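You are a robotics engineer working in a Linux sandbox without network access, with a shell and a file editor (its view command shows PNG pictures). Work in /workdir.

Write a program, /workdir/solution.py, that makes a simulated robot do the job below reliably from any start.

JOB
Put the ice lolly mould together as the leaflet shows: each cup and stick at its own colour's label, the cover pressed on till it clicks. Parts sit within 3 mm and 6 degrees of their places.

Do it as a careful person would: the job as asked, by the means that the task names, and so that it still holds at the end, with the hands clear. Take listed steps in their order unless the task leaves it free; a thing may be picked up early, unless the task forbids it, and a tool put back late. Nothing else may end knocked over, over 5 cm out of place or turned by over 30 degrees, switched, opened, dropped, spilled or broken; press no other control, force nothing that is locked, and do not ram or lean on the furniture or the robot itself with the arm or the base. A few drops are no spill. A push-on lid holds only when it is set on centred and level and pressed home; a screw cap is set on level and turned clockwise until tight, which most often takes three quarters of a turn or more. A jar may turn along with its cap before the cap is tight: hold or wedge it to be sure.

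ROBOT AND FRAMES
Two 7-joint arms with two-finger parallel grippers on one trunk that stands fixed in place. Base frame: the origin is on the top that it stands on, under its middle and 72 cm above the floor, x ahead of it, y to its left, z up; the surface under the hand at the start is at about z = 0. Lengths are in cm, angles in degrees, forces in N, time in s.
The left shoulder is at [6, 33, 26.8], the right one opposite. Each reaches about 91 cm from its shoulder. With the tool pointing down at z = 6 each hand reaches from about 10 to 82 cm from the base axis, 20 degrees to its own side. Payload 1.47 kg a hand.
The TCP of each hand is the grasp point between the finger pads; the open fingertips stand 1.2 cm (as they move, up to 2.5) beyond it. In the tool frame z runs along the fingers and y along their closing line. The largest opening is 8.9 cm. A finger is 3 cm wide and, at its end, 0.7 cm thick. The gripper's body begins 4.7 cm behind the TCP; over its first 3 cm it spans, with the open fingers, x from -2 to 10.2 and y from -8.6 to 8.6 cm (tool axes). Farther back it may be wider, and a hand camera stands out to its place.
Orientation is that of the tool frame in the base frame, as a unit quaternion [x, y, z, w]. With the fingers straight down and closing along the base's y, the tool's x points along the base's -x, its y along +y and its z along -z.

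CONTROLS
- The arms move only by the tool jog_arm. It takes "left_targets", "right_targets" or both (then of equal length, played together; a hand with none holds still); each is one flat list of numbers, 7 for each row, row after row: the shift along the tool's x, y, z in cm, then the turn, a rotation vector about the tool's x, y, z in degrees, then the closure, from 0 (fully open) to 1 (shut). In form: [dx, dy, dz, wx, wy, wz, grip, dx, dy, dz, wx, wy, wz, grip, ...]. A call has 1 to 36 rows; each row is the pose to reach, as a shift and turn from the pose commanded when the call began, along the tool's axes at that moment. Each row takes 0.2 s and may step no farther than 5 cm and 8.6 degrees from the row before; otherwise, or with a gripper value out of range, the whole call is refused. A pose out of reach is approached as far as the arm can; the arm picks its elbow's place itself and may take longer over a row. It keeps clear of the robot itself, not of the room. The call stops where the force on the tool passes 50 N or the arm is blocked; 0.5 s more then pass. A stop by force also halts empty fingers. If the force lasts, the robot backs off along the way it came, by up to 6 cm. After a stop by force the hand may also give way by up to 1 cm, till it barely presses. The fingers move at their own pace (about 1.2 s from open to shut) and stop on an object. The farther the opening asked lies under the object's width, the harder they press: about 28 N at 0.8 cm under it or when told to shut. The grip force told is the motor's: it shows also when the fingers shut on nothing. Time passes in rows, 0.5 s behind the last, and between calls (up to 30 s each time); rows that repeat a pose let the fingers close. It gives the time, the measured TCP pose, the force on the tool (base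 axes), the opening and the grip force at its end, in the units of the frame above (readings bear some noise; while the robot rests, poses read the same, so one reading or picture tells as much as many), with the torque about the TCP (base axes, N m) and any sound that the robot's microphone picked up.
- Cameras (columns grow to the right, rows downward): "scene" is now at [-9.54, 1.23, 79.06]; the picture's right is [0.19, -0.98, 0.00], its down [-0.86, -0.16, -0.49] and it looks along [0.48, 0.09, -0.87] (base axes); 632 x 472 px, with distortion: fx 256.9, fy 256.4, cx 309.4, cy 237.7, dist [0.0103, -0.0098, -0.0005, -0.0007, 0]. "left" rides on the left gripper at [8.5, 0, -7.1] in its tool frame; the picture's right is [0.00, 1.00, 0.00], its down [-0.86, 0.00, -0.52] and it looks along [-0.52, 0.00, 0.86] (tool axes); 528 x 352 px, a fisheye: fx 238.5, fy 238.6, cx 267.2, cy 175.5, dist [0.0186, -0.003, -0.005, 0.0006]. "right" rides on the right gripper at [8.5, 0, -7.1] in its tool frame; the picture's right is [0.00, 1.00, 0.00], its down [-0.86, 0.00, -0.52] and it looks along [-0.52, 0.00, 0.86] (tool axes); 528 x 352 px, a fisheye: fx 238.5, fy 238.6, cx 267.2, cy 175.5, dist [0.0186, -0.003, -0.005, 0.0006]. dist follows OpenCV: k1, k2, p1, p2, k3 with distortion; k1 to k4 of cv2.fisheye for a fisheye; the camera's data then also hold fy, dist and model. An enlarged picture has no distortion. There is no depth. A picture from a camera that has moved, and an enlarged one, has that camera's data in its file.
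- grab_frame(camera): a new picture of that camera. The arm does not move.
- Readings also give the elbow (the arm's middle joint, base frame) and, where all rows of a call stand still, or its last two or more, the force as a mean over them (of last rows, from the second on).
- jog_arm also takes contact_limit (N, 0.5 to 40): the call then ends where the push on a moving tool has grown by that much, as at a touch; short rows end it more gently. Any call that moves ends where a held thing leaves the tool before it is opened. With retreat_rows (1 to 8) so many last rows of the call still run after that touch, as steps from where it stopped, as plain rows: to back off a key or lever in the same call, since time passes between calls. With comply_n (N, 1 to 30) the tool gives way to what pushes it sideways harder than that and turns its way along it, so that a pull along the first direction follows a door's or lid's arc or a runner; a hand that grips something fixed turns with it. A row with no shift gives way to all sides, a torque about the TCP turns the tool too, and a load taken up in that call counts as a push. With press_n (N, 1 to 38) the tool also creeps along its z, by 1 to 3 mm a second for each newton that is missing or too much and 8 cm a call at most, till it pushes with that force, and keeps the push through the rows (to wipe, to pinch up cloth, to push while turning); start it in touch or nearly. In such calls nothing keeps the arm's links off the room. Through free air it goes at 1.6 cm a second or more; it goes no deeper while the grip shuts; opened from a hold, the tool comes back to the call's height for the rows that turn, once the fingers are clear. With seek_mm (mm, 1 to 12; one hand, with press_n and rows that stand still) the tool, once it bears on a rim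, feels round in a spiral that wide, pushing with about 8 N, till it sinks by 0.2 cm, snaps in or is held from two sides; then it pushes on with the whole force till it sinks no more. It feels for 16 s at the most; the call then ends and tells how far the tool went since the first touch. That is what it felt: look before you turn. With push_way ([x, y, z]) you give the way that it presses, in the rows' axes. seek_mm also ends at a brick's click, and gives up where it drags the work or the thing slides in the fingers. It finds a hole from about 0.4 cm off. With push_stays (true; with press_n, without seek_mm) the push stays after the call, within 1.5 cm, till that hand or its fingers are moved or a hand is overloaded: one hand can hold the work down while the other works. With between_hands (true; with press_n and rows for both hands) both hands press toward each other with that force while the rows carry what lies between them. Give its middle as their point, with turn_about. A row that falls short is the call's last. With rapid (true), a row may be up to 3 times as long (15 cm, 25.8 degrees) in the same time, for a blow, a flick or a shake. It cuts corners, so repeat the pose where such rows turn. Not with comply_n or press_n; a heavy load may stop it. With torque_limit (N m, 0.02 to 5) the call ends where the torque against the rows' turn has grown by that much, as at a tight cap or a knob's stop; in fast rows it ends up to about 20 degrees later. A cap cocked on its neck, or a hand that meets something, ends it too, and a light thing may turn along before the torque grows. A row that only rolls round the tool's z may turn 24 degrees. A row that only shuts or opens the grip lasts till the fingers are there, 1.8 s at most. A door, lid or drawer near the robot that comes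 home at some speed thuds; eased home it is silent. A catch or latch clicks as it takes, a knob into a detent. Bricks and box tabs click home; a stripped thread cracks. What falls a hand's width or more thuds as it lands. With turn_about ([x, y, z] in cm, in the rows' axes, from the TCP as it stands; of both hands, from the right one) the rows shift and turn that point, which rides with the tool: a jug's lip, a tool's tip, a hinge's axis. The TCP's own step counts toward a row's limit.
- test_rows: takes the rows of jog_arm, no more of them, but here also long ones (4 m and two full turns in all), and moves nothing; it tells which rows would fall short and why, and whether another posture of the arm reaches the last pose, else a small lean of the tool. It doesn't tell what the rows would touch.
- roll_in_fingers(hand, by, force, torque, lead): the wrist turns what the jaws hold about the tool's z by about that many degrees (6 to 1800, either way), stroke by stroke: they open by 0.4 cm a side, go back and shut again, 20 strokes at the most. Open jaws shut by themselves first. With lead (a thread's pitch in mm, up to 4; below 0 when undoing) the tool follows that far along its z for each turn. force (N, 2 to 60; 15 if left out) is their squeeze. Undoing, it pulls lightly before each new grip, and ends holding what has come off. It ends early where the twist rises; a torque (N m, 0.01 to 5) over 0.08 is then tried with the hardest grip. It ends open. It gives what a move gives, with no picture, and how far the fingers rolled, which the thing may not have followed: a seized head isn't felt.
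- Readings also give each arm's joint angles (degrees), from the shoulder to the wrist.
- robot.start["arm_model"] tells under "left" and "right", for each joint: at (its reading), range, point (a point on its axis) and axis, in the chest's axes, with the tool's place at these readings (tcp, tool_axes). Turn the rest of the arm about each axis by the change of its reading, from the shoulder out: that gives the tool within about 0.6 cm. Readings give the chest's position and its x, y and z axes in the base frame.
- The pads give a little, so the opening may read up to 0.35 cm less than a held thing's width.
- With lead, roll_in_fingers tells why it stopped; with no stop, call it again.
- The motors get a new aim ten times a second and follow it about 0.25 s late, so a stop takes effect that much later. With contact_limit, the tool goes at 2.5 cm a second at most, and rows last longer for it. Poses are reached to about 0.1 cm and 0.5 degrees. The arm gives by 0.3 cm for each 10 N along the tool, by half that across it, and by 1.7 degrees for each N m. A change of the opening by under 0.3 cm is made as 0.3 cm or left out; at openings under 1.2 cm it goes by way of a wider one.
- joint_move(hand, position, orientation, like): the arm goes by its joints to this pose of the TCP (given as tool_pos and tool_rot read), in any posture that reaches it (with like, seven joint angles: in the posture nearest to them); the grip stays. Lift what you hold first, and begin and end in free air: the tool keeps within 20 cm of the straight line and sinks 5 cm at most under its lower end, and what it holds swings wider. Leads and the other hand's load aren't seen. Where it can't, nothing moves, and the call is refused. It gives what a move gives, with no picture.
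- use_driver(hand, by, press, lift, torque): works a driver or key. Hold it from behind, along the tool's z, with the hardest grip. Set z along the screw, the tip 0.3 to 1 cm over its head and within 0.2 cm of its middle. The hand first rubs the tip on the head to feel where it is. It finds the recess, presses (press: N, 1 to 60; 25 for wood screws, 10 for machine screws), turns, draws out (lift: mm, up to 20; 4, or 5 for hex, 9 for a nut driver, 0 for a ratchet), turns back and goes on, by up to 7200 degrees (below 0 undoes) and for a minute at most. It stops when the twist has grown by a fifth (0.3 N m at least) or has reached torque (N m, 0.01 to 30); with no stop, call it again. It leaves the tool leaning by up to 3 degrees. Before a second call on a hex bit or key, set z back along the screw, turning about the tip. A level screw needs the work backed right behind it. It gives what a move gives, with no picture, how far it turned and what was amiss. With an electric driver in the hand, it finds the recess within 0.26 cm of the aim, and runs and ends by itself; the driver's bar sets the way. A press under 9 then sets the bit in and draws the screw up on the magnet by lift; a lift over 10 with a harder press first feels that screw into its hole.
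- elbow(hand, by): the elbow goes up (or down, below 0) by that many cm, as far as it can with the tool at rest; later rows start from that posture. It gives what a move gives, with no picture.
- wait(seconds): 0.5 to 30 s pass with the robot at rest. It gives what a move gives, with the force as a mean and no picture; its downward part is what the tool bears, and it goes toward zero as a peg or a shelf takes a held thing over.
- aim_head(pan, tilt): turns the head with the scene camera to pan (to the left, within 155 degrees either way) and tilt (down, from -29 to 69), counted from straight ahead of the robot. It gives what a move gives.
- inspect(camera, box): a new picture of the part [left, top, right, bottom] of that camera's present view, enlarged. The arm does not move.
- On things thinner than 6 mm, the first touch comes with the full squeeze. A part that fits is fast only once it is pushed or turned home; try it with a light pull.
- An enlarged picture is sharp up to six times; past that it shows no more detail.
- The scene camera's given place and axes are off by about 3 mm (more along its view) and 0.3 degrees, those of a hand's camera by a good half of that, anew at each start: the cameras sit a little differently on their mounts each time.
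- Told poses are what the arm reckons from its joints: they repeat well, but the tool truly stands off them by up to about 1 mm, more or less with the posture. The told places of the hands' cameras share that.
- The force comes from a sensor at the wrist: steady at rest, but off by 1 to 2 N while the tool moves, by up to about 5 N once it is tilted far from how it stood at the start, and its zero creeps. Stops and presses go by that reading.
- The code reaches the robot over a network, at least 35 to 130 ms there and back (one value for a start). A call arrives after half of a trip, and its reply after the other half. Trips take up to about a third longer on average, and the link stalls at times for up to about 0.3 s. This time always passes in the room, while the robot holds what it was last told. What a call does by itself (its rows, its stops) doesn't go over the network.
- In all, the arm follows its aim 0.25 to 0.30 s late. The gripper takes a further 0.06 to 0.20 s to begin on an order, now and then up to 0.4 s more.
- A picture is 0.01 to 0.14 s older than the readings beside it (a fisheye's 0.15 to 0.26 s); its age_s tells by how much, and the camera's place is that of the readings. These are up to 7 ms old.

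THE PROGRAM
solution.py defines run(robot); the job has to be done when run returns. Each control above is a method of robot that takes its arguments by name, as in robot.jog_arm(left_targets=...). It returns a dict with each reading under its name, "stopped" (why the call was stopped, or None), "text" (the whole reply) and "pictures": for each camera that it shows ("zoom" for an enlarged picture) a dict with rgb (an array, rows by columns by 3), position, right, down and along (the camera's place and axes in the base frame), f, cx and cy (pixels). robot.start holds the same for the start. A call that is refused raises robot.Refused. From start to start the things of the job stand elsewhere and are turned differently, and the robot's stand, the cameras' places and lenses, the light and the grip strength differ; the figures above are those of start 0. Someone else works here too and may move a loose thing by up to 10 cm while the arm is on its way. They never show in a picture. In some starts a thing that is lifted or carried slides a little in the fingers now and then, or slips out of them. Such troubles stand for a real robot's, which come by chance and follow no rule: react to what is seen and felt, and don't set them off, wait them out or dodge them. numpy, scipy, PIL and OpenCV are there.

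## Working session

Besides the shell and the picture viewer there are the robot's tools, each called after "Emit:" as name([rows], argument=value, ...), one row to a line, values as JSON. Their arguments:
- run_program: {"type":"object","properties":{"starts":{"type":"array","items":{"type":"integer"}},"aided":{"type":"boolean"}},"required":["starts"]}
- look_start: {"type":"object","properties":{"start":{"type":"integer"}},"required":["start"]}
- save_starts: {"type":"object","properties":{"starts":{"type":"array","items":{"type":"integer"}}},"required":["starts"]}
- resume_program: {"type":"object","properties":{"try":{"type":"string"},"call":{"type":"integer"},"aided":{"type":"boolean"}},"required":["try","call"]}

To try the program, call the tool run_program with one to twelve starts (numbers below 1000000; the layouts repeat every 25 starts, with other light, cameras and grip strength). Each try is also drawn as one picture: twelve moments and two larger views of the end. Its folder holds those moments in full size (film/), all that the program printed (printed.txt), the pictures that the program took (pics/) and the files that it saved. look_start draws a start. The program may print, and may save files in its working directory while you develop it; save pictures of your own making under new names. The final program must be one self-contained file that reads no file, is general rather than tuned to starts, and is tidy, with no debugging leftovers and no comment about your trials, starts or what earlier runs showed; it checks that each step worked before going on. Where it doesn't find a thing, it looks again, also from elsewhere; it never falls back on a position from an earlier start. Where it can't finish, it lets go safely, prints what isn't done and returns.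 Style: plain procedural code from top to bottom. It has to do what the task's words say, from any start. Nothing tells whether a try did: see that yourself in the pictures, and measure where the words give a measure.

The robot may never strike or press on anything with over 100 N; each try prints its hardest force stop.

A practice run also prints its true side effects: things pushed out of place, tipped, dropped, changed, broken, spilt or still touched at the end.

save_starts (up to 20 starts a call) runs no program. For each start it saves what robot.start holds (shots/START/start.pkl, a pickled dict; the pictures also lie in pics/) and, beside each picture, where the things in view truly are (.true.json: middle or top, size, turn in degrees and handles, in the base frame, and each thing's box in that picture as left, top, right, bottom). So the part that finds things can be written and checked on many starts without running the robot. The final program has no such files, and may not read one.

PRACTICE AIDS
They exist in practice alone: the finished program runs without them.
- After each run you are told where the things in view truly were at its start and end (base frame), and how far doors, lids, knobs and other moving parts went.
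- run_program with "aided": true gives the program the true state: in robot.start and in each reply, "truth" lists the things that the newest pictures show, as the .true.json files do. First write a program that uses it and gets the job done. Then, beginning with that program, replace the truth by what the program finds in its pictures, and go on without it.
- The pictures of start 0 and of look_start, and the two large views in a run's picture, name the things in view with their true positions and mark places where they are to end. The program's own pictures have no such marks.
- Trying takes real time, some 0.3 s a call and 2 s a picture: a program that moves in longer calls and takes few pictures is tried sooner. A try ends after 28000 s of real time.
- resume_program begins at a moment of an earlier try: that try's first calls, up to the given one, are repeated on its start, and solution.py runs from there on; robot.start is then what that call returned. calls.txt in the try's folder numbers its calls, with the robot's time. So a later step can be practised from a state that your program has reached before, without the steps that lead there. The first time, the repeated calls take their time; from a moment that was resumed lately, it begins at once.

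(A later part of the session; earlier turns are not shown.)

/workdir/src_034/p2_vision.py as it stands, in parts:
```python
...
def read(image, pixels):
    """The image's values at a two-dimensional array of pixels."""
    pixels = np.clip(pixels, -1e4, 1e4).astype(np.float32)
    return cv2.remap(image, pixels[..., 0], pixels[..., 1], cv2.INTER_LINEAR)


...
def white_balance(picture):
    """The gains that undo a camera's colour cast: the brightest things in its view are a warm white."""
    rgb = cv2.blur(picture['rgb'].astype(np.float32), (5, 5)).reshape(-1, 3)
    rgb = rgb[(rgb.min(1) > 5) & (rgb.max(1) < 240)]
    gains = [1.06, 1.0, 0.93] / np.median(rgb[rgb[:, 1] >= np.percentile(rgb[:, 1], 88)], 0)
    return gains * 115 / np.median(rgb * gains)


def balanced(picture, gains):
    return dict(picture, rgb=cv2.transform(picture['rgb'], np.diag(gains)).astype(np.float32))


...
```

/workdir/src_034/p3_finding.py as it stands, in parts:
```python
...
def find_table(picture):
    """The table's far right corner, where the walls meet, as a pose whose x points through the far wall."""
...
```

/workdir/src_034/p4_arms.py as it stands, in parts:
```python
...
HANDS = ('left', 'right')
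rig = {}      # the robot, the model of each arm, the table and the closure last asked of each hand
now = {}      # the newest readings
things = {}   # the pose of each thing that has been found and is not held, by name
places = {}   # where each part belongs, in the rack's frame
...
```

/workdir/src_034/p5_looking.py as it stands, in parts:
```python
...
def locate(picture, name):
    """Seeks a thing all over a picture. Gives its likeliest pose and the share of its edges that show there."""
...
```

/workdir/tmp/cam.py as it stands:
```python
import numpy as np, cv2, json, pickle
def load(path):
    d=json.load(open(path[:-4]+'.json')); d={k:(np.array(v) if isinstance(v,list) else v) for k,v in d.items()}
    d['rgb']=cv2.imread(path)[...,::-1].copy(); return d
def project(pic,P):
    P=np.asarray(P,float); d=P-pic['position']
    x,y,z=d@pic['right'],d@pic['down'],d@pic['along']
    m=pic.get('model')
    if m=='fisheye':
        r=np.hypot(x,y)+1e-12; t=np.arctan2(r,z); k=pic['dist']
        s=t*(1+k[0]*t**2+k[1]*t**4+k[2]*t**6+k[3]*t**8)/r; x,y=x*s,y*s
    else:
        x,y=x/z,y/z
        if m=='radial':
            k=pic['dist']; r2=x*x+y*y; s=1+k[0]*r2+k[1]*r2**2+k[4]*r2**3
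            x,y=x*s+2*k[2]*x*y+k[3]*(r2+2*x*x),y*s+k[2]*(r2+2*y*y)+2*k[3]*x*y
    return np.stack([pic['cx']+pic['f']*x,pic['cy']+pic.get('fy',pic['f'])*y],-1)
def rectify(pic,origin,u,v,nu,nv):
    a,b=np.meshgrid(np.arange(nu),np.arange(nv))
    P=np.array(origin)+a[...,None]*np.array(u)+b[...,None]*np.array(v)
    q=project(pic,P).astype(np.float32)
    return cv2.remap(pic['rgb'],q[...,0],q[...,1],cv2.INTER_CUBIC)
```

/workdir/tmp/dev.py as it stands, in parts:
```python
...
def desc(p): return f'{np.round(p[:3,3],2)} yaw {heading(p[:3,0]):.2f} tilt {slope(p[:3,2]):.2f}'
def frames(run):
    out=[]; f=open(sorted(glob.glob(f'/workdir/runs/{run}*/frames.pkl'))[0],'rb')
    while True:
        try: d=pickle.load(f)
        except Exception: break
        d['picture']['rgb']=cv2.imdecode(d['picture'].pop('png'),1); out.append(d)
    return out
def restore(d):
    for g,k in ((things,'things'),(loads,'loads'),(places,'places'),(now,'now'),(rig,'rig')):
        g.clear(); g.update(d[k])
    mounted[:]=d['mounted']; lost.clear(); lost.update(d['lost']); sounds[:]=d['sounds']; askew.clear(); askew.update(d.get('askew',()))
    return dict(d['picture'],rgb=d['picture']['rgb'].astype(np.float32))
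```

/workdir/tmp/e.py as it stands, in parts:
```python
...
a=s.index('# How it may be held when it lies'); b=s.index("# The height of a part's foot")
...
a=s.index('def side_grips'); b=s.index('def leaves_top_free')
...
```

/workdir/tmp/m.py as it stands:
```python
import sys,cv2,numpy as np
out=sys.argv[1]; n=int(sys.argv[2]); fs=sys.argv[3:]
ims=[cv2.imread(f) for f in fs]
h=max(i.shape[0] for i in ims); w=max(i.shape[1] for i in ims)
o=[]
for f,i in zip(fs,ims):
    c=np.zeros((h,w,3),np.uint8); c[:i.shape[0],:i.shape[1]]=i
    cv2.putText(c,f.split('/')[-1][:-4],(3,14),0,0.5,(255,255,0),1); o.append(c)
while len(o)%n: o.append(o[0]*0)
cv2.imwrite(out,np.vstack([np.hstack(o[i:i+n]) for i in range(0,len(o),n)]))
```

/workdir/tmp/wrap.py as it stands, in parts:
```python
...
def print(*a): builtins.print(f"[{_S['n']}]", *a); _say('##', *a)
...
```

```bash
cd /workdir && A=runs/035_start1025/pics; B=runs/032_start1022/pics; python tmp/m.py tmp/a.png 4 $A/121_left.png $A/125_zoom.png $A/135_zoom.png $A/153_zoom.png $B/123_left.png $B/126_zoom.png $B/136_zoom.png $B/148_zoom.png; python -c "
import cv2; i=cv2.imread('tmp/a.png'); cv2.imwrite('tmp/a.png',cv2.resize(i,None,fx=.72,fy=.72,interpolation=cv2.INTER_AREA))"; grep -h -B9 "fingers met something" runs/02[3-9]*/log.txt runs/03*/log.txt | cut -c1-200 | tail -70
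```

```text
22 t38 jog_arm right (17.24 22.72 7.45 yaw 37.4 tilt 180.0) w 7.6 F [0.3, -0.2, -0.1] q [76, 29, 2, 104, -2, 47, 42]   
23 t40 jog_arm right (17.20 22.66 4.34 yaw 37.4 tilt 179.9) w 7.6 F [0.1, 0.1, 0.1] q [76, 32, 2, 104, -2, 43, 42] guarded off [-0.01 -0.01  1.39] [-0.1  0.1 -0.2]  
24 t41 jog_arm right (17.15 22.67 8.37 yaw 37.4 tilt 180.0) w 7.6 F [0.0, -0.1, 0.2] q [76, 28, 3, 104, -2, 48, 42]  off [-0.06  0.    1.42] [-0.   0.  -0.2]  
## Trying again: the fingers met something on their way to the cover.
--
      locate orange stick (44.14 -16.99 0.52 yaw 116.3 tilt 0.0) share 0.87 err 0.04 -0.09 -0.08 ang 0.3 truetilt 0 0.2s
187 t344 jog_arm right (52.61 3.93 12.95 yaw -57.0 tilt 165.0) w 2.48 F [-0.4, 0.0, 0.1] q [35, 32, 11, 90, -23, 63, 113]   
188 t346 jog_arm right (52.64 3.92 8.28 yaw -57.0 tilt 165.0) w 2.48 F [-0.4, -0.2, -0.2] q [35, 36, 10, 92, -24, 58, 114] guarded  
189 picture #38 right zoom f 792
      refit yellow stick (54.80 0.55 2.63 yaw 123.1 tilt 104.4) share 0.97 moved 0.08 0.1 err 0.16 0.08 -0.11 ang 0.4 truetilt 104
      refit yellow stick (54.80 0.55 2.63 yaw 123.1 tilt 104.4) share 0.97 moved 0.08 0.1 err 0.16 0.08 -0.11 ang 0.4 truetilt 104
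190 t348 jog_arm right (52.52 3.97 8.19 yaw -57.0 tilt 165.0) w 2.48 F [-0.3, 0.2, -0.1] q [35, 36, 10, 92, -24, 58, 115]   
191 t350 jog_arm right (53.08 3.19 4.76 yaw -57.0 tilt 165.0) w 2.48 F [-0.5, 0.2, -0.5] q [35, 39, 9, 94, -25, 54, 115] guarded stopped in row 10 (right hand): the force on the tool changed by as mu 
192 t351 jog_arm right (52.45 4.07 8.73 yaw -57.0 tilt 165.0) w 2.48 F [-0.4, 0.2, -0.5] q [36, 35, 10, 92, -24, 58, 114]   
## Trying again: the fingers met something on their way to the yellow stick.
--
      locate orange stick (44.04 -17.02 0.50 yaw 116.6 tilt 0.0) share 0.92 err -0.06 -0.12 -0.10 ang 0.6 truetilt 0 0.3s
207 t388 jog_arm right (53.23 3.08 13.01 yaw -56.7 tilt 180.0) w 2.48 F [-0.4, 0.5, -0.1] q [33, 29, 5, 94, -3, 57, 96]   
208 t390 jog_arm right (53.23 3.09 8.48 yaw -56.7 tilt 179.9) w 2.48 F [-0.4, 0.1, -0.3] q [33, 33, 5, 96, -4, 51, 96] guarded  
209 picture #44 right zoom f 798
      refit yellow stick (54.78 0.52 2.60 yaw 123.2 tilt 104.4) share 0.92 moved 0.12 0.1 err 0.14 0.05 -0.14 ang 0.4 truetilt 104
      refit yellow stick (54.78 0.52 2.60 yaw 123.2 tilt 104.4) share 0.92 moved 0.12 0.1 err 0.14 0.05 -0.14 ang 0.4 truetilt 104
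210 t391 jog_arm right (53.11 3.05 8.37 yaw -56.7 tilt 180.0) w 2.48 F [-0.3, 0.3, -0.3] q [33, 33, 5, 96, -4, 51, 96]   
211 t394 jog_arm right (53.21 3.06 4.72 yaw -56.7 tilt 179.9) w 2.48 F [-0.5, 0.2, -0.2] q [34, 36, 4, 97, -4, 47, 96] guarded stopped in row 10 (right hand): the force on the tool changed by as mu 
212 t395 jog_arm right (53.12 3.07 8.70 yaw -56.7 tilt 179.9) w 2.48 F [-0.6, 0.3, -0.1] q [34, 32, 5, 96, -3, 51, 96]   
## Trying again: the fingers met something on their way to the yellow stick.
--
444 t869 joint_move right (27.17 -6.52 16.83 yaw -34.2 tilt 179.9) w 2.99 F [0.1, -0.7, 0.1] q [48, -21, 3, 148, 1, 53, 85] dq 3  
445 t870 jog_arm right (27.19 -6.51 16.85 yaw -34.2 tilt 179.9) w 3.29 F [-0.2, -0.8, -0.6] q [48, -21, 3, 148, 1, 53, 85]   
446 picture #135 right wide f 238
      locate yellow stick (24.98 -6.82 2.73 yaw 156.4 tilt 104.3) share 0.66 err -0.50 0.12 -1.00 ang 137.8 truetilt 118 0.2s
      locate purple cup (37.92 9.79 -0.14 yaw 114.9 tilt 0.1) share 0.99 err 0.12 -0.11 -0.14 ang 0.1 truetilt 0 0.3s
      locate orange cup (29.81 8.52 -0.15 yaw 82.6 tilt 0.0) share 0.95 err 0.10 0.02 -0.15 ang 0.6 truetilt 0 0.3s
447 t872 jog_arm right (27.23 -7.82 13.05 yaw -23.7 tilt 179.9) w 3.29 F [-0.2, -0.6, -0.2] q [49, -19, 1, 153, 0, 46, 73]   
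448 t874 jog_arm right (27.17 -7.79 10.00 yaw -23.7 tilt 180.0) w 3.29 F [-0.6, -0.8, 0.6] q [49, -14, 1, 156, 0, 39, 73] guarded stopped in row 8 (right hand): the force on the tool changed by as muc
449 t875 jog_arm right (27.14 -7.84 14.00 yaw -23.7 tilt 180.0) w 3.29 F [-0.2, -0.7, -0.6] q [48, -20, 2, 153, 1, 48, 73]   
## Trying again: the fingers met something on their way to the yellow stick.
--
      locate rack (35.13 8.49 -0.10 yaw -89.8 tilt 0.1) share 0.89 err -0.07 -0.31 -0.10 ang 0.3 truetilt 0 1.7s
97 t194 jog_arm right (29.12 4.66 13.03 yaw 89.5 tilt 175.0) w 2.52 F [0.8, 0.1, 0.0] q [64, 2, -7, 132, 7, 46, -38]   
98 t196 jog_arm right (29.13 4.67 11.04 yaw 89.5 tilt 175.0) w 2.52 F [0.4, -0.3, 0.2] q [64, 5, -7, 133, 8, 42, -39] guarded  
99 picture #24 right zoom f 252
      refit cover (27.00 11.83 3.93 yaw 89.8 tilt 94.5) share 0.92 moved 0.24 2.6 err -1.90 -0.18 1.59 ang 113.9 truetilt 74
      refit cover (26.91 11.44 3.48 yaw 89.8 tilt 96.1) share 0.92 moved 0.76 3.1 err -1.99 -0.57 1.14 ang 114.8 truetilt 74
100 t197 jog_arm right (29.37 4.24 10.82 yaw 89.9 tilt 173.7) w 2.52 F [0.2, -0.1, -0.2] q [63, 6, -7, 131, 9, 46, -41]   
101 t199 jog_arm right (29.22 4.36 8.99 yaw 89.8 tilt 173.8) w 2.52 F [-0.1, -0.3, 0.4] q [63, 8, -7, 132, 10, 43, -41] guarded stopped in row 6 (right hand): the force on the tool changed by as muc 
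102 t200 jog_arm right (29.60 4.20 13.00 yaw 89.9 tilt 173.8) w 2.52 F [0.4, -0.3, -0.4] q [62, 4, -7, 130, 8, 49, -40]   
## Trying again: the fingers met something on their way to the cover.
--
      locate green stick (37.73 -2.39 0.54 yaw 100.3 tilt 0.0) share 0.98 err -0.07 -0.29 -0.06 ang 2.3 truetilt 0 0.4s
217 t470 jog_arm left (47.16 16.38 13.04 yaw -9.9 tilt 171.3) w 1.47 F [0.1, 0.1, -0.1] q [10, 5, 15, 128, -12, 51, 24]   
218 t473 jog_arm left (47.13 16.44 8.77 yaw -9.7 tilt 171.3) w 1.47 F [-0.1, 0.2, 0.1] q [11, 10, 15, 130, -15, 44, 27] guarded  
219 picture #52 left zoom f 686
      refit yellow stick (45.70 17.77 4.12 yaw -102.1 tilt 110.0) share 0.85 moved 1.96 16.1 err -0.34 0.27 -0.05 ang 91.4 truetilt 110
      refit yellow stick (45.70 17.77 4.12 yaw -102.1 tilt 110.0) share 0.85 moved 1.96 16.1 err -0.34 0.27 -0.05 ang 91.4 truetilt 110
220 t474 jog_arm left (49.13 15.92 9.96 yaw -9.2 tilt 160.7) w 1.47 F [0.4, -0.1, 0.0] q [8, 23, 18, 108, -14, 69, 22]   
221 t477 jog_arm left (48.41 16.72 6.89 yaw -9.2 tilt 160.7) w 1.47 F [-0.2, -0.1, -0.2] q [8, 24, 17, 112, -14, 64, 23] guarded stopped in row 9 (left hand): the force on the tool changed by as much 
222 t478 jog_arm left (49.34 15.76 10.70 yaw -9.2 tilt 160.7) w 1.47 F [0.0, 0.0, -0.2] q [9, 23, 18, 108, -13, 70, 22]   
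## Trying again: the fingers met something on their way to the yellow stick.
--
      locate rack (40.98 14.92 -0.08 yaw -90.1 tilt 0.1) share 0.71 err -0.02 0.22 -0.08 ang 0.1 truetilt 0 1.4s
135 t225 jog_arm left (19.13 12.08 13.01 yaw -49.2 tilt 179.7) w 7.44 F [0.2, 0.3, 0.3] q [54, -40, 5, 168, 4, 52, 6]   
136 t228 jog_arm left (19.13 12.06 7.43 yaw -49.2 tilt 179.9) w 7.44 F [0.5, 0.0, 0.6] q [54, -29, 6, 172, 4, 36, 6] guarded  
137 picture #43 left zoom f 289
      refit cover (19.15 11.99 0.00 yaw -49.4 tilt 0.0) share 0.97 moved 0.03 0.0 err -0.05 0.19 0.00 ang 0.4 truetilt 0
      refit cover (19.15 11.99 0.00 yaw -49.4 tilt 0.0) share 0.97 moved 0.03 0.0 err -0.05 0.19 0.00 ang 0.4 truetilt 0
138 t230 jog_arm left (19.14 12.04 7.46 yaw -49.2 tilt 179.7) w 7.44 F [0.3, 0.0, 0.6] q [54, -29, 6, 172, 4, 36, 6]   
139 t232 jog_arm left (19.14 12.08 3.49 yaw -49.1 tilt 179.7) w 7.44 F [0.2, 0.1, 0.5] q [53, -18, 6, 174, 4, 24, 6] guarded stopped in row 10 (left hand): the force on the tool changed by as muc 
140 t233 jog_arm left (19.18 12.02 7.62 yaw -49.2 tilt 179.7) w 7.44 F [0.3, 0.0, 0.6] q [53, -29, 6, 172, 5, 37, 6]  off [ 0.05 -0.07  0.13] [-0.1  0.  -0. ]  
## Trying again: the fingers met something on their way to the cover.
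```

View /workdir/tmp/a.png

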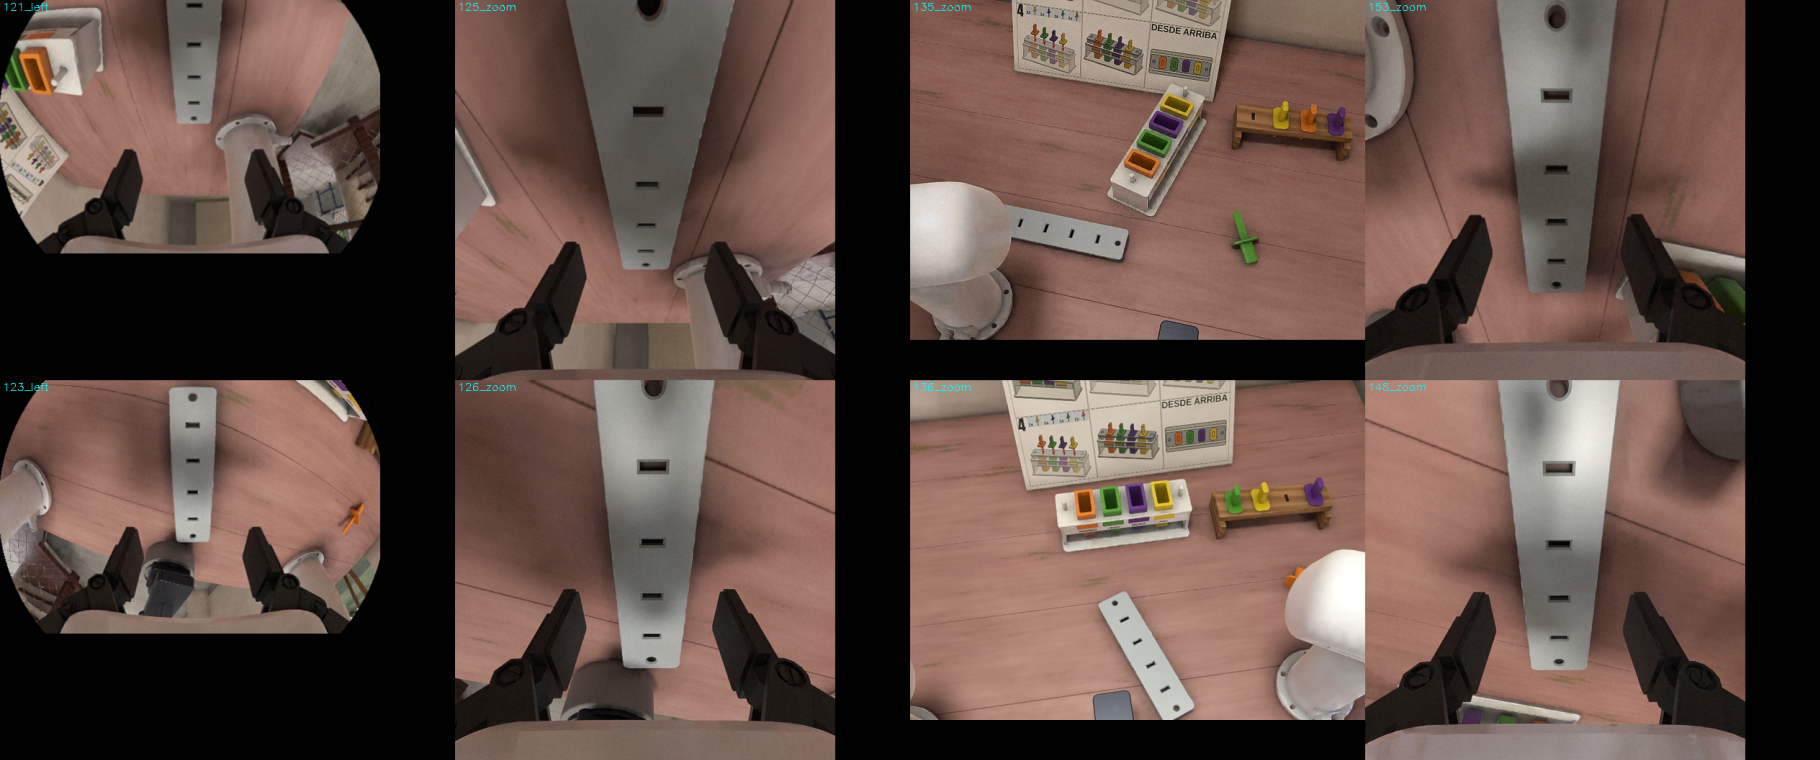

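```bash
cd /workdir && grep -l "fingers met something on their way to the cover" runs/*/log.txt; f=$(grep -l "fingers met something on their way to the cover" runs/*/log.txt | tail -1); grep -A34 "fingers met something on their way to the cover" $f | grep "cover\|jog" | cut -c1-200; cat > tmp/v12.py <<'E'
exec(open('tmp/dev.py').read())
F=frames('033_start1020'); d=[d for d in F if d['places']][0]
for run,names in (('035_start1025',('007','008','009','134','135','136')),('032_start1022',('007','008','009','135','136','137'))):
    restore(d); things.clear(); places.clear()
    for h in HANDS: now[h+'_tool_pos']=[0,0,90]
    def raw(P):
        j=json.load(open(P+'.json')); j={k:(np.array(v) if isinstance(v,list) else v) for k,v in j.items()}
        j['rgb']=cv2.imread(P+'.png')[...,::-1].copy(); return j
    s=raw(f'runs/{run}/pics/000_scene'); g=white_balance(s); rig['table']=find_table(balanced(s,g))
    zs=sorted(glob.glob(f'runs/{run}/pics/*_zoom.png'))
    for z in zs:
        p=raw(z[:-4])
        if p['position'][2]>70 and p['f']<900:
            pose,share=locate(balanced(p,g),'cover')
            if share>.6: print(run,z[-12:],desc(pose),round(share,2))
E
export OMP_NUM_THREADS=1; python tmp/v12.py
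```

```text
runs/012_start6/log.txt
runs/024_start206/log.txt
runs/025_start202/log.txt
runs/025_start206/log.txt
runs/026_start206/log.txt
runs/027_start217/log.txt
runs/029_start318/log.txt
## Trying again: the fingers met something on their way to the cover.
141 t235 jog_arm left (19.24 11.91 16.36 yaw -49.1 tilt 179.7) w 7.44 F [0.2, 0.1, 0.4] q [53, -43, 5, 164, 4, 59, 5]  off [ 0.06 -0.11  0.11] [ 0.1 -0.   0. ]  
--- mount cover
--- survey cover
      locate cover (40.86 14.06 6.91 yaw -94.9 tilt 0.1) share 0.57 err 24.16 -2.14 6.91 ang 46.9 truetilt 0 0.4s
      locate cover (16.65 16.88 0.01 yaw -48.0 tilt 0.0) share 0.93 err -0.05 0.68 0.01 ang 0.0 truetilt 0 2.3s
      locate cover (16.65 16.86 0.01 yaw -48.0 tilt 0.0) share 0.90 err -0.05 0.66 0.01 ang 0.0 truetilt 0 1.5s
      locate cover (16.81 16.17 -0.02 yaw -48.4 tilt 0.0) share 0.94 err 0.11 -0.03 -0.02 ang 0.4 truetilt 0 0.6s
      ASKEW cover views 2 (12.91 17.19 11.91 yaw -67.3 tilt 139.3) share 0.35 err -3.79 0.99 11.91 ang 141.1 truetilt 0 0.4s
--- pick_up cover
035_start1025 008_zoom.png [16.45 15.69  0.  ] yaw -91.08 tilt 0.00 0.89
035_start1025 009_zoom.png [1.645e+01 1.569e+01 1.000e-02] yaw -91.08 tilt 0.01 0.88
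035_start1025 134_zoom.png [39.72 11.87  1.95] yaw -12.46 tilt 180.00 0.61
035_start1025 135_zoom.png [20.64 22.96 -0.  ] yaw -90.64 tilt 0.00 0.78
035_start1025 136_zoom.png [20.64 22.97  0.  ] yaw -90.66 tilt 0.00 0.75
032_start1022 008_zoom.png [18.83  2.29 -0.  ] yaw -159.34 tilt 0.00 0.77
032_start1022 009_zoom.png [18.83  2.29 -0.  ] yaw -159.31 tilt 0.00 0.78
032_start1022 136_zoom.png [15.58 -5.78 -0.  ] yaw -159.21 tilt 0.00 0.91
032_start1022 137_zoom.png [ 1.558e+01 -5.780e+00 -1.000e-02] yaw -159.16 tilt 0.00 0.89
```

Emit:
run_program(starts=[1036,1037,1038,1039,1040,1041,1042,1043,1044,1045,1046,1047], aided=false)

```text
start 1036: the program ran to its end; ended at 549 s after 301 calls; force stops 0; side effects: none; picture: runs/036_start1036/film.png
truly, at the start (base frame, cm): ice lolly rack middle [42.1, 14.8, 4.7], turned 123.0 degrees; orange lolly cup middle [25.7, 33.5, 3.8], turned 148.0 degrees; orange lolly stick middle [42.0, -13.2, 5.2], turned -107.0 degrees; green lolly cup middle [47.2, 38.4, 3.8], turned -77.0 degrees; green lolly stick middle [45.0, -3.7, 5.2], turned -107.0 degrees; purple lolly cup middle [36.6, 36.2, 3.8], turned -174.0 degrees; purple lolly stick middle [53.9, -28.8, 1.6], turned 50.0 degrees; yellow lolly cup middle [31.9, 61.1, 3.8], turned -71.0 degrees; yellow lolly stick middle [43.5, -8.4, 5.2], turned -107.0 degrees; lolly mould cover middle [23.8, 10.0, 1.0], turned -98.0 degrees; leaflet middle [63.9, 17.0, 13.3], turned -90.0 degrees; wooden drying stand middle [42.7, -10.8, 2.9], turned -107.0 degrees
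truly, at the end (base frame, cm): ice lolly rack middle [42.4, 14.7, 4.7], turned 122.0 degrees; orange lolly cup middle [46.1, 8.8, 4.6], turned 122.0 degrees; orange lolly stick middle [46.2, 8.8, 8.4], turned -58.0 degrees; green lolly cup middle [43.7, 12.7, 4.6], turned -57.0 degrees; green lolly stick middle [43.7, 12.7, 8.4], turned -58.0 degrees; purple lolly cup middle [41.2, 16.6, 4.6], turned 123.0 degrees; purple lolly stick middle [41.3, 16.5, 8.4], turned 122.0 degrees; yellow lolly cup middle [38.7, 20.5, 4.6], turned 123.0 degrees; yellow lolly stick middle [38.8, 20.5, 8.4], turned -57.0 degrees; lolly mould cover middle [42.4, 14.7, 8.0], turned -58.0 degrees
Trying again: the yellow cup has slipped out of the fingers.
Trying again: the cover has been moved.

start 1037: the program ran to its end; ended at 372 s after 213 calls; force stops 0; side effects: none; picture: runs/036_start1037/film.png
truly, at the start (base frame, cm): ice lolly rack middle [39.7, 3.2, 4.7], turned 91.0 degrees; orange lolly cup middle [23.1, 27.7, 3.8], turned -177.0 degrees; orange lolly stick middle [38.6, -24.3, 5.2], turned -111.0 degrees; green lolly cup middle [47.0, 19.9, 3.8], turned -112.0 degrees; green lolly stick middle [42.3, -14.9, 5.2], turned -111.0 degrees; purple lolly cup middle [35.1, 29.0, 3.8], turned 79.0 degrees; purple lolly stick middle [36.8, -28.9, 5.2], turned -111.0 degrees; yellow lolly cup middle [39.1, 39.3, 3.8], turned -93.0 degrees; yellow lolly stick middle [40.4, -19.6, 5.2], turned -111.0 degrees; lolly mould cover middle [18.5, 5.5, 1.0], turned -63.0 degrees; wooden drying stand middle [39.5, -21.9, 2.9], turned -111.0 degrees; leaflet middle [63.9, 7.0, 13.3], turned -90.0 degrees
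truly, at the end (base frame, cm): ice lolly rack middle [39.8, 3.3, 4.7], turned 90.0 degrees; orange lolly cup middle [39.9, -3.6, 4.6], turned -90.0 degrees; orange lolly stick middle [39.9, -3.6, 8.4], turned -90.0 degrees; green lolly cup middle [39.8, 1.0, 4.6], turned -90.0 degrees; green lolly stick middle [39.8, 1.1, 8.4], turned -90.0 degrees; purple lolly cup middle [39.8, 5.6, 4.6], turned 90.0 degrees; purple lolly stick middle [39.8, 5.7, 8.4], turned -90.0 degrees; yellow lolly cup middle [39.8, 10.2, 4.6], turned -89.0 degrees; yellow lolly stick middle [39.7, 10.1, 8.4], turned -90.0 degrees; lolly mould cover middle [39.8, 3.3, 8.0], turned -90.0 degrees

start 1038: the program ran to its end; ended at 501 s after 276 calls; force stops 0; side effects: none; picture: runs/036_start1038/film.png
truly, at the start (base frame, cm): ice lolly rack middle [40.1, -3.5, 4.7], turned -99.0 degrees; orange lolly cup middle [44.2, 34.8, 3.8], turned 49.0 degrees; orange lolly stick middle [32.4, -32.8, 5.2], turned -127.0 degrees; green lolly cup middle [37.6, 17.9, 3.8], turned -8.0 degrees; green lolly stick middle [38.4, -24.8, 5.2], turned -127.0 degrees; purple lolly cup middle [23.3, 19.9, 3.8], turned 143.0 degrees; purple lolly stick middle [32.9, -46.9, 1.6], turned -89.0 degrees; yellow lolly cup middle [62.0, 28.8, 3.8], turned 164.0 degrees; yellow lolly stick middle [35.4, -28.8, 5.2], turned -127.0 degrees; lolly mould cover middle [27.3, 2.8, 1.0], turned -87.0 degrees; leaflet middle [58.8, 2.2, 13.3], turned -92.0 degrees; wooden drying stand middle [33.9, -30.8, 2.9], turned -127.0 degrees
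truly, at the end (base frame, cm): ice lolly rack middle [40.2, -3.6, 4.7], turned -99.0 degrees; orange lolly cup middle [41.3, 3.3, 4.6], turned -99.0 degrees; orange lolly stick middle [41.4, 3.3, 8.4], turned -99.0 degrees; green lolly cup middle [40.7, -1.2, 4.6], turned 81.0 degrees; green lolly stick middle [40.5, -1.3, 8.4], turned -100.0 degrees; purple lolly cup middle [39.9, -5.8, 4.6], turned 81.0 degrees; purple lolly stick middle [39.8, -5.9, 8.4], turned 80.0 degrees; yellow lolly cup middle [39.1, -10.3, 4.6], turned 81.0 degrees; yellow lolly stick middle [39.1, -10.4, 8.4], turned -100.0 degrees; lolly mould cover middle [40.2, -3.6, 8.0], turned -99.0 degrees
Trying again: the yellow cup has to be gripped anew to reach its place.
Trying again: the green cup stopped 6.7 cm short of its place.

start 1039: the program ran to its end; ended at 379 s after 211 calls; force stops 0; side effects: none; picture: runs/036_start1039/film.png
truly, at the start (base frame, cm): ice lolly rack middle [42.1, -16.5, 4.7], turned -88.0 degrees; orange lolly cup middle [29.7, 8.5, 3.8], turned -98.0 degrees; orange lolly stick middle [37.5, -47.2, 5.2], turned -60.0 degrees; green lolly cup middle [61.5, 12.3, 3.8], turned -14.0 degrees; green lolly stick middle [32.6, -38.5, 5.2], turned -60.0 degrees; purple lolly cup middle [37.8, 9.8, 3.8], turned -65.0 degrees; purple lolly stick middle [40.0, -51.6, 5.2], turned -60.0 degrees; yellow lolly cup middle [54.3, 24.8, 3.8], turned 126.0 degrees; yellow lolly stick middle [35.0, -42.9, 5.2], turned -60.0 degrees; lolly mould cover middle [24.9, -9.4, 1.0], turned -92.0 degrees; wooden drying stand middle [36.3, -45.0, 2.9], turned -60.0 degrees; leaflet middle [60.6, -23.7, 13.3], turned -89.0 degrees
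truly, at the end (base frame, cm): ice lolly rack middle [42.4, -16.8, 4.7], turned -88.0 degrees; orange lolly cup middle [42.1, -9.9, 4.6], turned -88.0 degrees; orange lolly stick middle [42.1, -9.9, 8.4], turned -88.0 degrees; green lolly cup middle [42.3, -14.5, 4.6], turned 92.0 degrees; green lolly stick middle [42.4, -14.5, 8.4], turned -88.0 degrees; purple lolly cup middle [42.4, -19.1, 4.6], turned -88.0 degrees; purple lolly stick middle [42.4, -19.1, 8.4], turned -88.0 degrees; yellow lolly cup middle [42.5, -23.7, 4.6], turned 92.0 degrees; yellow lolly stick middle [42.6, -23.7, 8.4], turned 92.0 degrees; lolly mould cover middle [42.4, -16.8, 8.0], turned -88.0 degrees

start 1040: the program ran to its end; ended at 472 s after 266 calls; force stops 0; side effects: none; picture: runs/036_start1040/film.png
truly, at the start (base frame, cm): ice lolly rack middle [41.6, 15.4, 4.7], turned -92.0 degrees; orange lolly cup middle [41.8, 52.4, 3.8], turned 169.0 degrees; orange lolly stick middle [48.2, -15.0, 5.2], turned -116.0 degrees; green lolly cup middle [41.2, 36.4, 3.8], turned 160.0 degrees; green lolly stick middle [52.6, -6.1, 5.2], turned -116.0 degrees; purple lolly cup middle [26.9, 30.0, 3.8], turned -30.0 degrees; purple lolly stick middle [45.9, -19.5, 5.2], turned -116.0 degrees; yellow lolly cup middle [51.6, 49.4, 3.8], turned -124.0 degrees; yellow lolly stick middle [50.4, -10.6, 5.2], turned -116.0 degrees; lolly mould cover middle [18.0, 19.1, 1.0], turned 7.0 degrees; wooden drying stand middle [49.3, -12.8, 2.9], turned -116.0 degrees; leaflet middle [62.6, 23.7, 13.3], turned -91.0 degrees
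truly, at the end (base frame, cm): ice lolly rack middle [41.4, 15.3, 4.7], turned -92.0 degrees; orange lolly cup middle [41.7, 22.1, 4.6], turned 88.0 degrees; orange lolly stick middle [41.6, 22.3, 8.4], turned -93.0 degrees; green lolly cup middle [41.5, 17.6, 4.6], turned 88.0 degrees; green lolly stick middle [41.5, 17.6, 8.4], turned -92.0 degrees; purple lolly cup middle [41.4, 13.0, 4.6], turned -92.0 degrees; purple lolly stick middle [41.4, 12.9, 8.4], turned 88.0 degrees; yellow lolly cup middle [41.2, 8.4, 4.6], turned -92.0 degrees; yellow lolly stick middle [41.2, 8.4, 8.4], turned -92.0 degrees; lolly mould cover middle [41.4, 15.3, 8.0], turned -92.0 degrees
Trying again: the purple stick stopped 5.6 cm short of its place.
Trying again: the purple stick stopped 5.3 cm short of its place.
Trying again: the purple stick has slipped out of the fingers.
Trying again: the green stick stopped 5.1 cm short of its place.

start 1041: the program ran to its end; ended at 859 s after 248 calls; force stops 0; side effects: none; picture: runs/036_start1041/film.png
truly, at the start (base frame, cm): ice lolly rack middle [42.9, 9.1, 4.7], turned 105.0 degrees; orange lolly cup middle [38.6, 50.4, 3.8], turned -137.0 degrees; orange lolly stick middle [39.5, -19.5, 5.2], turned -90.0 degrees; green lolly cup middle [29.6, 26.7, 3.8], turned 144.0 degrees; green lolly stick middle [39.5, -9.5, 5.2], turned -90.0 degrees; purple lolly cup middle [36.1, 37.2, 3.8], turned 66.0 degrees; purple lolly stick middle [33.0, -32.2, 1.6], turned -171.0 degrees; yellow lolly cup middle [48.5, 32.6, 3.8], turned -43.0 degrees; yellow lolly stick middle [39.5, -14.5, 5.2], turned -90.0 degrees; lolly mould cover middle [20.8, 3.8, 1.0], turned -155.0 degrees; wooden drying stand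 middle [39.5, -17.0, 2.9], turned -90.0 degrees; leaflet middle [64.6, 8.6, 13.3], turned -89.0 degrees
truly, at the end (base frame, cm): ice lolly rack middle [43.1, 8.8, 4.7], turned 105.0 degrees; orange lolly cup middle [45.0, 2.1, 4.6], turned 105.0 degrees; orange lolly stick middle [39.5, -19.7, 5.2], turned -89.0 degrees; green lolly cup middle [43.7, 6.6, 4.6], turned 105.0 degrees; green lolly stick middle [39.4, -9.7, 5.2], turned -89.0 degrees; purple lolly cup middle [42.5, 11.0, 4.6], turned 105.0 degrees; purple lolly stick middle [33.0, -32.2, 1.6], turned -171.0 degrees; yellow lolly cup middle [41.4, 15.5, 4.6], turned -75.0 degrees; yellow lolly stick middle [41.4, 15.5, 8.4], turned -75.0 degrees; lolly mould cover middle [43.1, 8.8, 8.0], turned -75.0 degrees; wooden drying stand middle [39.5, -17.1, 2.9], turned -89.0 degrees
Trying again: there was no room to grip the yellow stick.
Trying again: there was no room to grip the purple stick.
Trying again: the fingers met something on their way to the purple stick.
Trying again: there was no room to grip the purple stick.
Trying again: the right arm finds no free way.
Trying again: the right arm finds no free way.
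Trying again: the right arm finds no free way.
Trying again: the right arm finds no free way.
Trying again: the right arm finds no free way.
Trying again: the right arm finds no free way.
Trying again: the right arm finds no free way.
Trying again: the right arm finds no free way.
Trying again: there was no room to grip the purple stick.
Trying again: the right arm finds no free way.
Trying again: the right arm finds no free way.
Trying again: the right arm finds no free way.
Giving up: there was no room to grip the purple stick. Not in place: purple stick, green stick, orange stick

start 1042: the program ran to its end; ended at 438 s after 246 calls; force stops 0; side effects: none; picture: runs/036_start1042/film.png
truly, at the start (base frame, cm): ice lolly rack middle [35.1, 8.9, 4.7], turned -90.0 degrees; orange lolly cup middle [46.0, 45.0, 3.8], turned 121.0 degrees; orange lolly stick middle [41.8, -22.6, 5.2], turned -74.0 degrees; green lolly cup middle [46.2, 25.0, 3.8], turned 151.0 degrees; green lolly stick middle [39.1, -13.0, 5.2], turned -74.0 degrees; purple lolly cup middle [28.3, 31.1, 3.8], turned -162.0 degrees; purple lolly stick middle [53.6, -35.3, 1.6], turned -3.0 degrees; yellow lolly cup middle [52.0, 33.8, 3.8], turned 104.0 degrees; yellow lolly stick middle [40.5, -17.8, 5.2], turned -74.0 degrees; lolly mould cover middle [19.8, 10.4, 1.0], turned 56.0 degrees; leaflet middle [64.4, 5.5, 13.3], turned -89.0 degrees; wooden drying stand middle [41.2, -20.2, 2.9], turned -74.0 degrees
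truly, at the end (base frame, cm): ice lolly rack middle [35.4, 8.5, 4.7], turned -90.0 degrees; orange lolly cup middle [35.5, 15.4, 4.6], turned 90.0 degrees; orange lolly stick middle [35.4, 15.4, 8.4], turned -89.0 degrees; green lolly cup middle [35.5, 10.7, 4.6], turned 90.0 degrees; green lolly stick middle [35.4, 10.8, 8.4], turned -91.0 degrees; purple lolly cup middle [35.4, 6.2, 4.6], turned 90.0 degrees; purple lolly stick middle [35.4, 6.2, 8.4], turned 90.0 degrees; yellow lolly cup middle [35.4, 1.6, 4.6], turned 90.0 degrees; yellow lolly stick middle [35.5, 1.6, 8.4], turned -91.0 degrees; lolly mould cover middle [35.4, 8.5, 8.0], turned -90.0 degrees
Trying again: the cover has been moved.

start 1043: the program ran to its end; ended at 517 s after 285 calls; force stops 0; side effects: none; picture: runs/036_start1043/film.png
truly, at the start (base frame, cm): ice lolly rack middle [41.0, 14.7, 4.7], turned 90.0 degrees; orange lolly cup middle [23.2, 47.1, 3.8], turned 139.0 degrees; orange lolly stick middle [41.3, -13.8, 5.2], turned -83.0 degrees; green lolly cup middle [30.2, 29.3, 3.8], turned -141.0 degrees; green lolly stick middle [40.0, -3.9, 5.2], turned -83.0 degrees; purple lolly cup middle [22.7, 37.6, 3.8], turned -4.0 degrees; purple lolly stick middle [41.9, -18.7, 5.2], turned -83.0 degrees; yellow lolly cup middle [38.3, 43.9, 3.8], turned -109.0 degrees; yellow lolly stick middle [40.6, -8.8, 5.2], turned -83.0 degrees; lolly mould cover middle [19.2, 11.8, 1.0], turned -49.0 degrees; wooden drying stand middle [40.9, -11.3, 2.9], turned -83.0 degrees; leaflet middle [58.3, 8.3, 13.3], turned -90.0 degrees
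truly, at the end (base frame, cm): ice lolly rack middle [41.1, 14.9, 4.7], turned 90.0 degrees; orange lolly cup middle [41.2, 8.0, 4.6], turned 90.0 degrees; orange lolly stick middle [41.1, 8.0, 8.4], turned -89.0 degrees; green lolly cup middle [41.2, 12.7, 4.6], turned -90.0 degrees; green lolly stick middle [41.1, 12.6, 8.4], turned -89.0 degrees; purple lolly cup middle [41.2, 17.2, 4.6], turned -89.0 degrees; purple lolly stick middle [41.1, 17.2, 8.4], turned -89.0 degrees; yellow lolly cup middle [41.1, 21.8, 4.6], turned -90.0 degrees; yellow lolly stick middle [41.1, 21.8, 8.4], turned -89.0 degrees; lolly mould cover middle [41.1, 14.9, 8.0], turned -90.0 degrees
Trying again: the purple cup has slipped out of the fingers.
Trying again: the cover has been moved.

start 1044: the program ran to its end; ended at 442 s after 258 calls; force stops 0; side effects: none; picture: runs/036_start1044/film.png
truly, at the start (base frame, cm): ice lolly rack middle [39.2, -4.5, 4.7], turned 87.0 degrees; orange lolly cup middle [37.2, 25.6, 3.8], turned -107.0 degrees; orange lolly stick middle [31.7, -32.1, 1.6], turned 173.0 degrees; green lolly cup middle [44.8, 14.1, 3.8], turned 108.0 degrees; green lolly stick middle [41.9, -24.2, 5.2], turned -70.0 degrees; purple lolly cup middle [20.7, 11.1, 3.8], turned 92.0 degrees; purple lolly stick middle [45.5, -52.6, 1.6], turned -5.0 degrees; yellow lolly cup middle [30.6, 36.6, 3.8], turned -121.0 degrees; yellow lolly stick middle [43.6, -28.9, 5.2], turned -70.0 degrees; lolly mould cover middle [17.5, -9.2, 1.0], turned 78.0 degrees; wooden drying stand middle [44.4, -31.3, 2.9], turned -70.0 degrees; leaflet middle [64.5, -1.3, 13.3], turned -90.0 degrees
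truly, at the end (base frame, cm): ice lolly rack middle [39.3, -4.7, 4.7], turned 87.0 degrees; orange lolly cup middle [38.9, -11.6, 4.6], turned -93.0 degrees; orange lolly stick middle [39.0, -11.6, 8.4], turned -95.0 degrees; green lolly cup middle [39.2, -7.1, 4.6], turned 87.0 degrees; green lolly stick middle [39.3, -7.1, 8.4], turned -93.0 degrees; purple lolly cup middle [39.5, -2.5, 4.6], turned 87.0 degrees; purple lolly stick middle [39.6, -2.5, 8.4], turned 87.0 degrees; yellow lolly cup middle [39.7, 2.1, 4.6], turned -93.0 degrees; yellow lolly stick middle [39.7, 2.2, 8.4], turned -94.0 degrees; lolly mould cover middle [39.3, -4.7, 8.0], turned 87.0 degrees

start 1045: the program ran to its end; ended at 402 s after 232 calls; force stops 0; side effects: none; picture: runs/036_start1045/film.png
truly, at the start (base frame, cm): ice lolly rack middle [39.4, -3.3, 4.7], turned -88.0 degrees; orange lolly cup middle [23.8, 28.8, 3.8], turned -148.0 degrees; orange lolly stick middle [36.2, -32.5, 5.2], turned -109.0 degrees; green lolly cup middle [41.3, 17.5, 3.8], turned -168.0 degrees; green lolly stick middle [39.4, -23.1, 5.2], turned -109.0 degrees; purple lolly cup middle [33.7, 21.5, 3.8], turned -130.0 degrees; purple lolly stick middle [36.8, -46.3, 1.6], turned -176.0 degrees; yellow lolly cup middle [52.5, 28.7, 3.8], turned -107.0 degrees; yellow lolly stick middle [37.8, -27.8, 5.2], turned -109.0 degrees; lolly mould cover middle [23.8, -7.4, 1.0], turned -85.0 degrees; leaflet middle [58.7, -13.1, 13.3], turned -96.0 degrees; wooden drying stand middle [37.0, -30.1, 2.9], turned -109.0 degrees
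truly, at the end (base frame, cm): ice lolly rack middle [39.6, -3.5, 4.7], turned -88.0 degrees; orange lolly cup middle [39.4, 3.4, 4.6], turned 92.0 degrees; orange lolly stick middle [39.3, 3.4, 8.4], turned -87.0 degrees; green lolly cup middle [39.5, -1.2, 4.6], turned 92.0 degrees; green lolly stick middle [39.5, -1.1, 8.4], turned -89.0 degrees; purple lolly cup middle [39.7, -5.8, 4.6], turned -89.0 degrees; purple lolly stick middle [39.6, -5.7, 8.4], turned 91.0 degrees; yellow lolly cup middle [39.8, -10.4, 4.6], turned -88.0 degrees; yellow lolly stick middle [39.7, -10.4, 8.4], turned -88.0 degrees; lolly mould cover middle [39.6, -3.5, 8.0], turned -88.0 degrees

start 1046: the program ran to its end; ended at 453 s after 252 calls; force stops 0; side effects: none; picture: runs/036_start1046/film.png
truly, at the start (base frame, cm): ice lolly rack middle [40.4, 15.0, 4.7], turned -93.0 degrees; orange lolly cup middle [24.7, 49.6, 3.8], turned -167.0 degrees; orange lolly stick middle [38.7, -13.0, 5.2], turned -68.0 degrees; green lolly cup middle [37.1, 35.8, 3.8], turned -86.0 degrees; green lolly stick middle [34.9, -3.8, 5.2], turned -68.0 degrees; purple lolly cup middle [36.8, 43.8, 3.8], turned 68.0 degrees; purple lolly stick middle [50.3, -27.4, 1.6], turned -137.0 degrees; yellow lolly cup middle [51.2, 49.2, 3.8], turned 130.0 degrees; yellow lolly stick middle [36.8, -8.4, 5.2], turned -68.0 degrees; lolly mould cover middle [19.1, 13.7, 1.0], turned 140.0 degrees; wooden drying stand middle [37.7, -10.7, 2.9], turned -68.0 degrees; leaflet middle [64.6, 18.4, 13.3], turned -90.0 degrees
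truly, at the end (base frame, cm): ice lolly rack middle [40.8, 14.9, 4.7], turned -93.0 degrees; orange lolly cup middle [41.1, 21.7, 4.6], turned 87.0 degrees; orange lolly stick middle [41.2, 21.8, 8.4], turned -93.0 degrees; green lolly cup middle [40.9, 17.1, 4.6], turned -93.0 degrees; green lolly stick middle [40.9, 17.1, 8.4], turned -92.0 degrees; purple lolly cup middle [40.7, 12.6, 4.6], turned 87.0 degrees; purple lolly stick middle [40.8, 12.5, 8.4], turned 87.0 degrees; yellow lolly cup middle [40.4, 8.0, 4.6], turned 87.0 degrees; yellow lolly stick middle [40.5, 8.0, 8.4], turned -93.0 degrees; lolly mould cover middle [40.8, 14.9, 8.0], turned 87.0 degrees
Trying again: the cover has been moved.

start 1047: the program ran to its end; ended at 530 s after 289 calls; force stops 0; side effects: none; picture: runs/036_start1047/film.png
truly, at the start (base frame, cm): ice lolly rack middle [42.2, -6.1, 4.7], turned -90.0 degrees; orange lolly cup middle [27.7, 23.4, 3.8], turned 32.0 degrees; orange lolly stick middle [23.6, -35.1, 1.6], turned 150.0 degrees; green lolly cup middle [37.5, 12.8, 3.8], turned -47.0 degrees; green lolly stick middle [40.1, -26.3, 5.2], turned -92.0 degrees; purple lolly cup middle [23.0, 16.2, 3.8], turned 97.0 degrees; purple lolly stick middle [39.6, -41.3, 5.2], turned -92.0 degrees; yellow lolly cup middle [40.4, 29.7, 3.8], turned 27.0 degrees; yellow lolly stick middle [39.9, -31.3, 5.2], turned -92.0 degrees; lolly mould cover middle [18.6, 1.9, 1.0], turned -160.0 degrees; wooden drying stand middle [39.9, -33.8, 2.9], turned -92.0 degrees; leaflet middle [62.7, -9.1, 13.3], turned -89.0 degrees
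truly, at the end (base frame, cm): ice lolly rack middle [42.3, -6.3, 4.7], turned -90.0 degrees; orange lolly cup middle [42.2, 0.5, 4.6], turned -90.0 degrees; orange lolly stick middle [42.3, 0.5, 8.4], turned -90.0 degrees; green lolly cup middle [42.3, -4.1, 4.6], turned -90.0 degrees; green lolly stick middle [42.3, -4.0, 8.4], turned -90.0 degrees; purple lolly cup middle [42.3, -8.7, 4.6], turned 89.0 degrees; purple lolly stick middle [42.3, -8.6, 8.4], turned -90.0 degrees; yellow lolly cup middle [42.2, -13.3, 4.6], turned 90.0 degrees; yellow lolly stick middle [42.2, -13.2, 8.4], turned -90.0 degrees; lolly mould cover middle [42.3, -6.3, 8.0], turned -90.0 degrees
Trying again: the orange cup has slipped out of the fingers.
Trying again: the cover has slipped out of the fingers.
```

Emit:
run_program(starts=[1048], aided=false)

```text
start 1048: the program ran to its end; ended at 480 s after 270 calls; force stops 0; side effects: none; picture: runs/037_start1048/film.png
truly, at the start (base frame, cm): ice lolly rack middle [39.9, 17.9, 4.7], turned -92.0 degrees; orange lolly cup middle [27.4, 40.8, 3.8], turned -75.0 degrees; orange lolly stick middle [39.1, -11.9, 5.2], turned -82.0 degrees; green lolly cup middle [49.5, 24.8, 3.8], turned -21.0 degrees; green lolly stick middle [37.8, -2.0, 5.2], turned -82.0 degrees; purple lolly cup middle [24.7, 30.9, 3.8], turned 91.0 degrees; purple lolly stick middle [33.5, -28.5, 1.6], turned 38.0 degrees; yellow lolly cup middle [48.7, 46.6, 3.8], turned 12.0 degrees; yellow lolly stick middle [38.4, -7.0, 5.2], turned -82.0 degrees; lolly mould cover middle [19.8, 14.2, 1.0], turned -110.0 degrees; wooden drying stand middle [38.8, -9.4, 2.9], turned -82.0 degrees; leaflet middle [63.9, 17.0, 13.3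], turned -90.0 degrees
truly, at the end (base frame, cm): ice lolly rack middle [40.4, 17.7, 4.7], turned -91.0 degrees; orange lolly cup middle [40.6, 24.5, 4.6], turned -91.0 degrees; orange lolly stick middle [40.5, 24.6, 8.4], turned -91.0 degrees; green lolly cup middle [40.4, 19.9, 4.6], turned -91.0 degrees; green lolly stick middle [40.5, 19.9, 8.4], turned -91.0 degrees; purple lolly cup middle [40.4, 15.5, 4.6], turned 89.0 degrees; purple lolly stick middle [40.2, 15.4, 8.4], turned -91.0 degrees; yellow lolly cup middle [40.2, 10.8, 4.6], turned -91.0 degrees; yellow lolly stick middle [40.2, 10.8, 8.4], turned -91.0 degrees; lolly mould cover middle [40.4, 17.7, 8.0], turned -91.0 degrees
Trying again: the orange cup has slipped out of the fingers.
```

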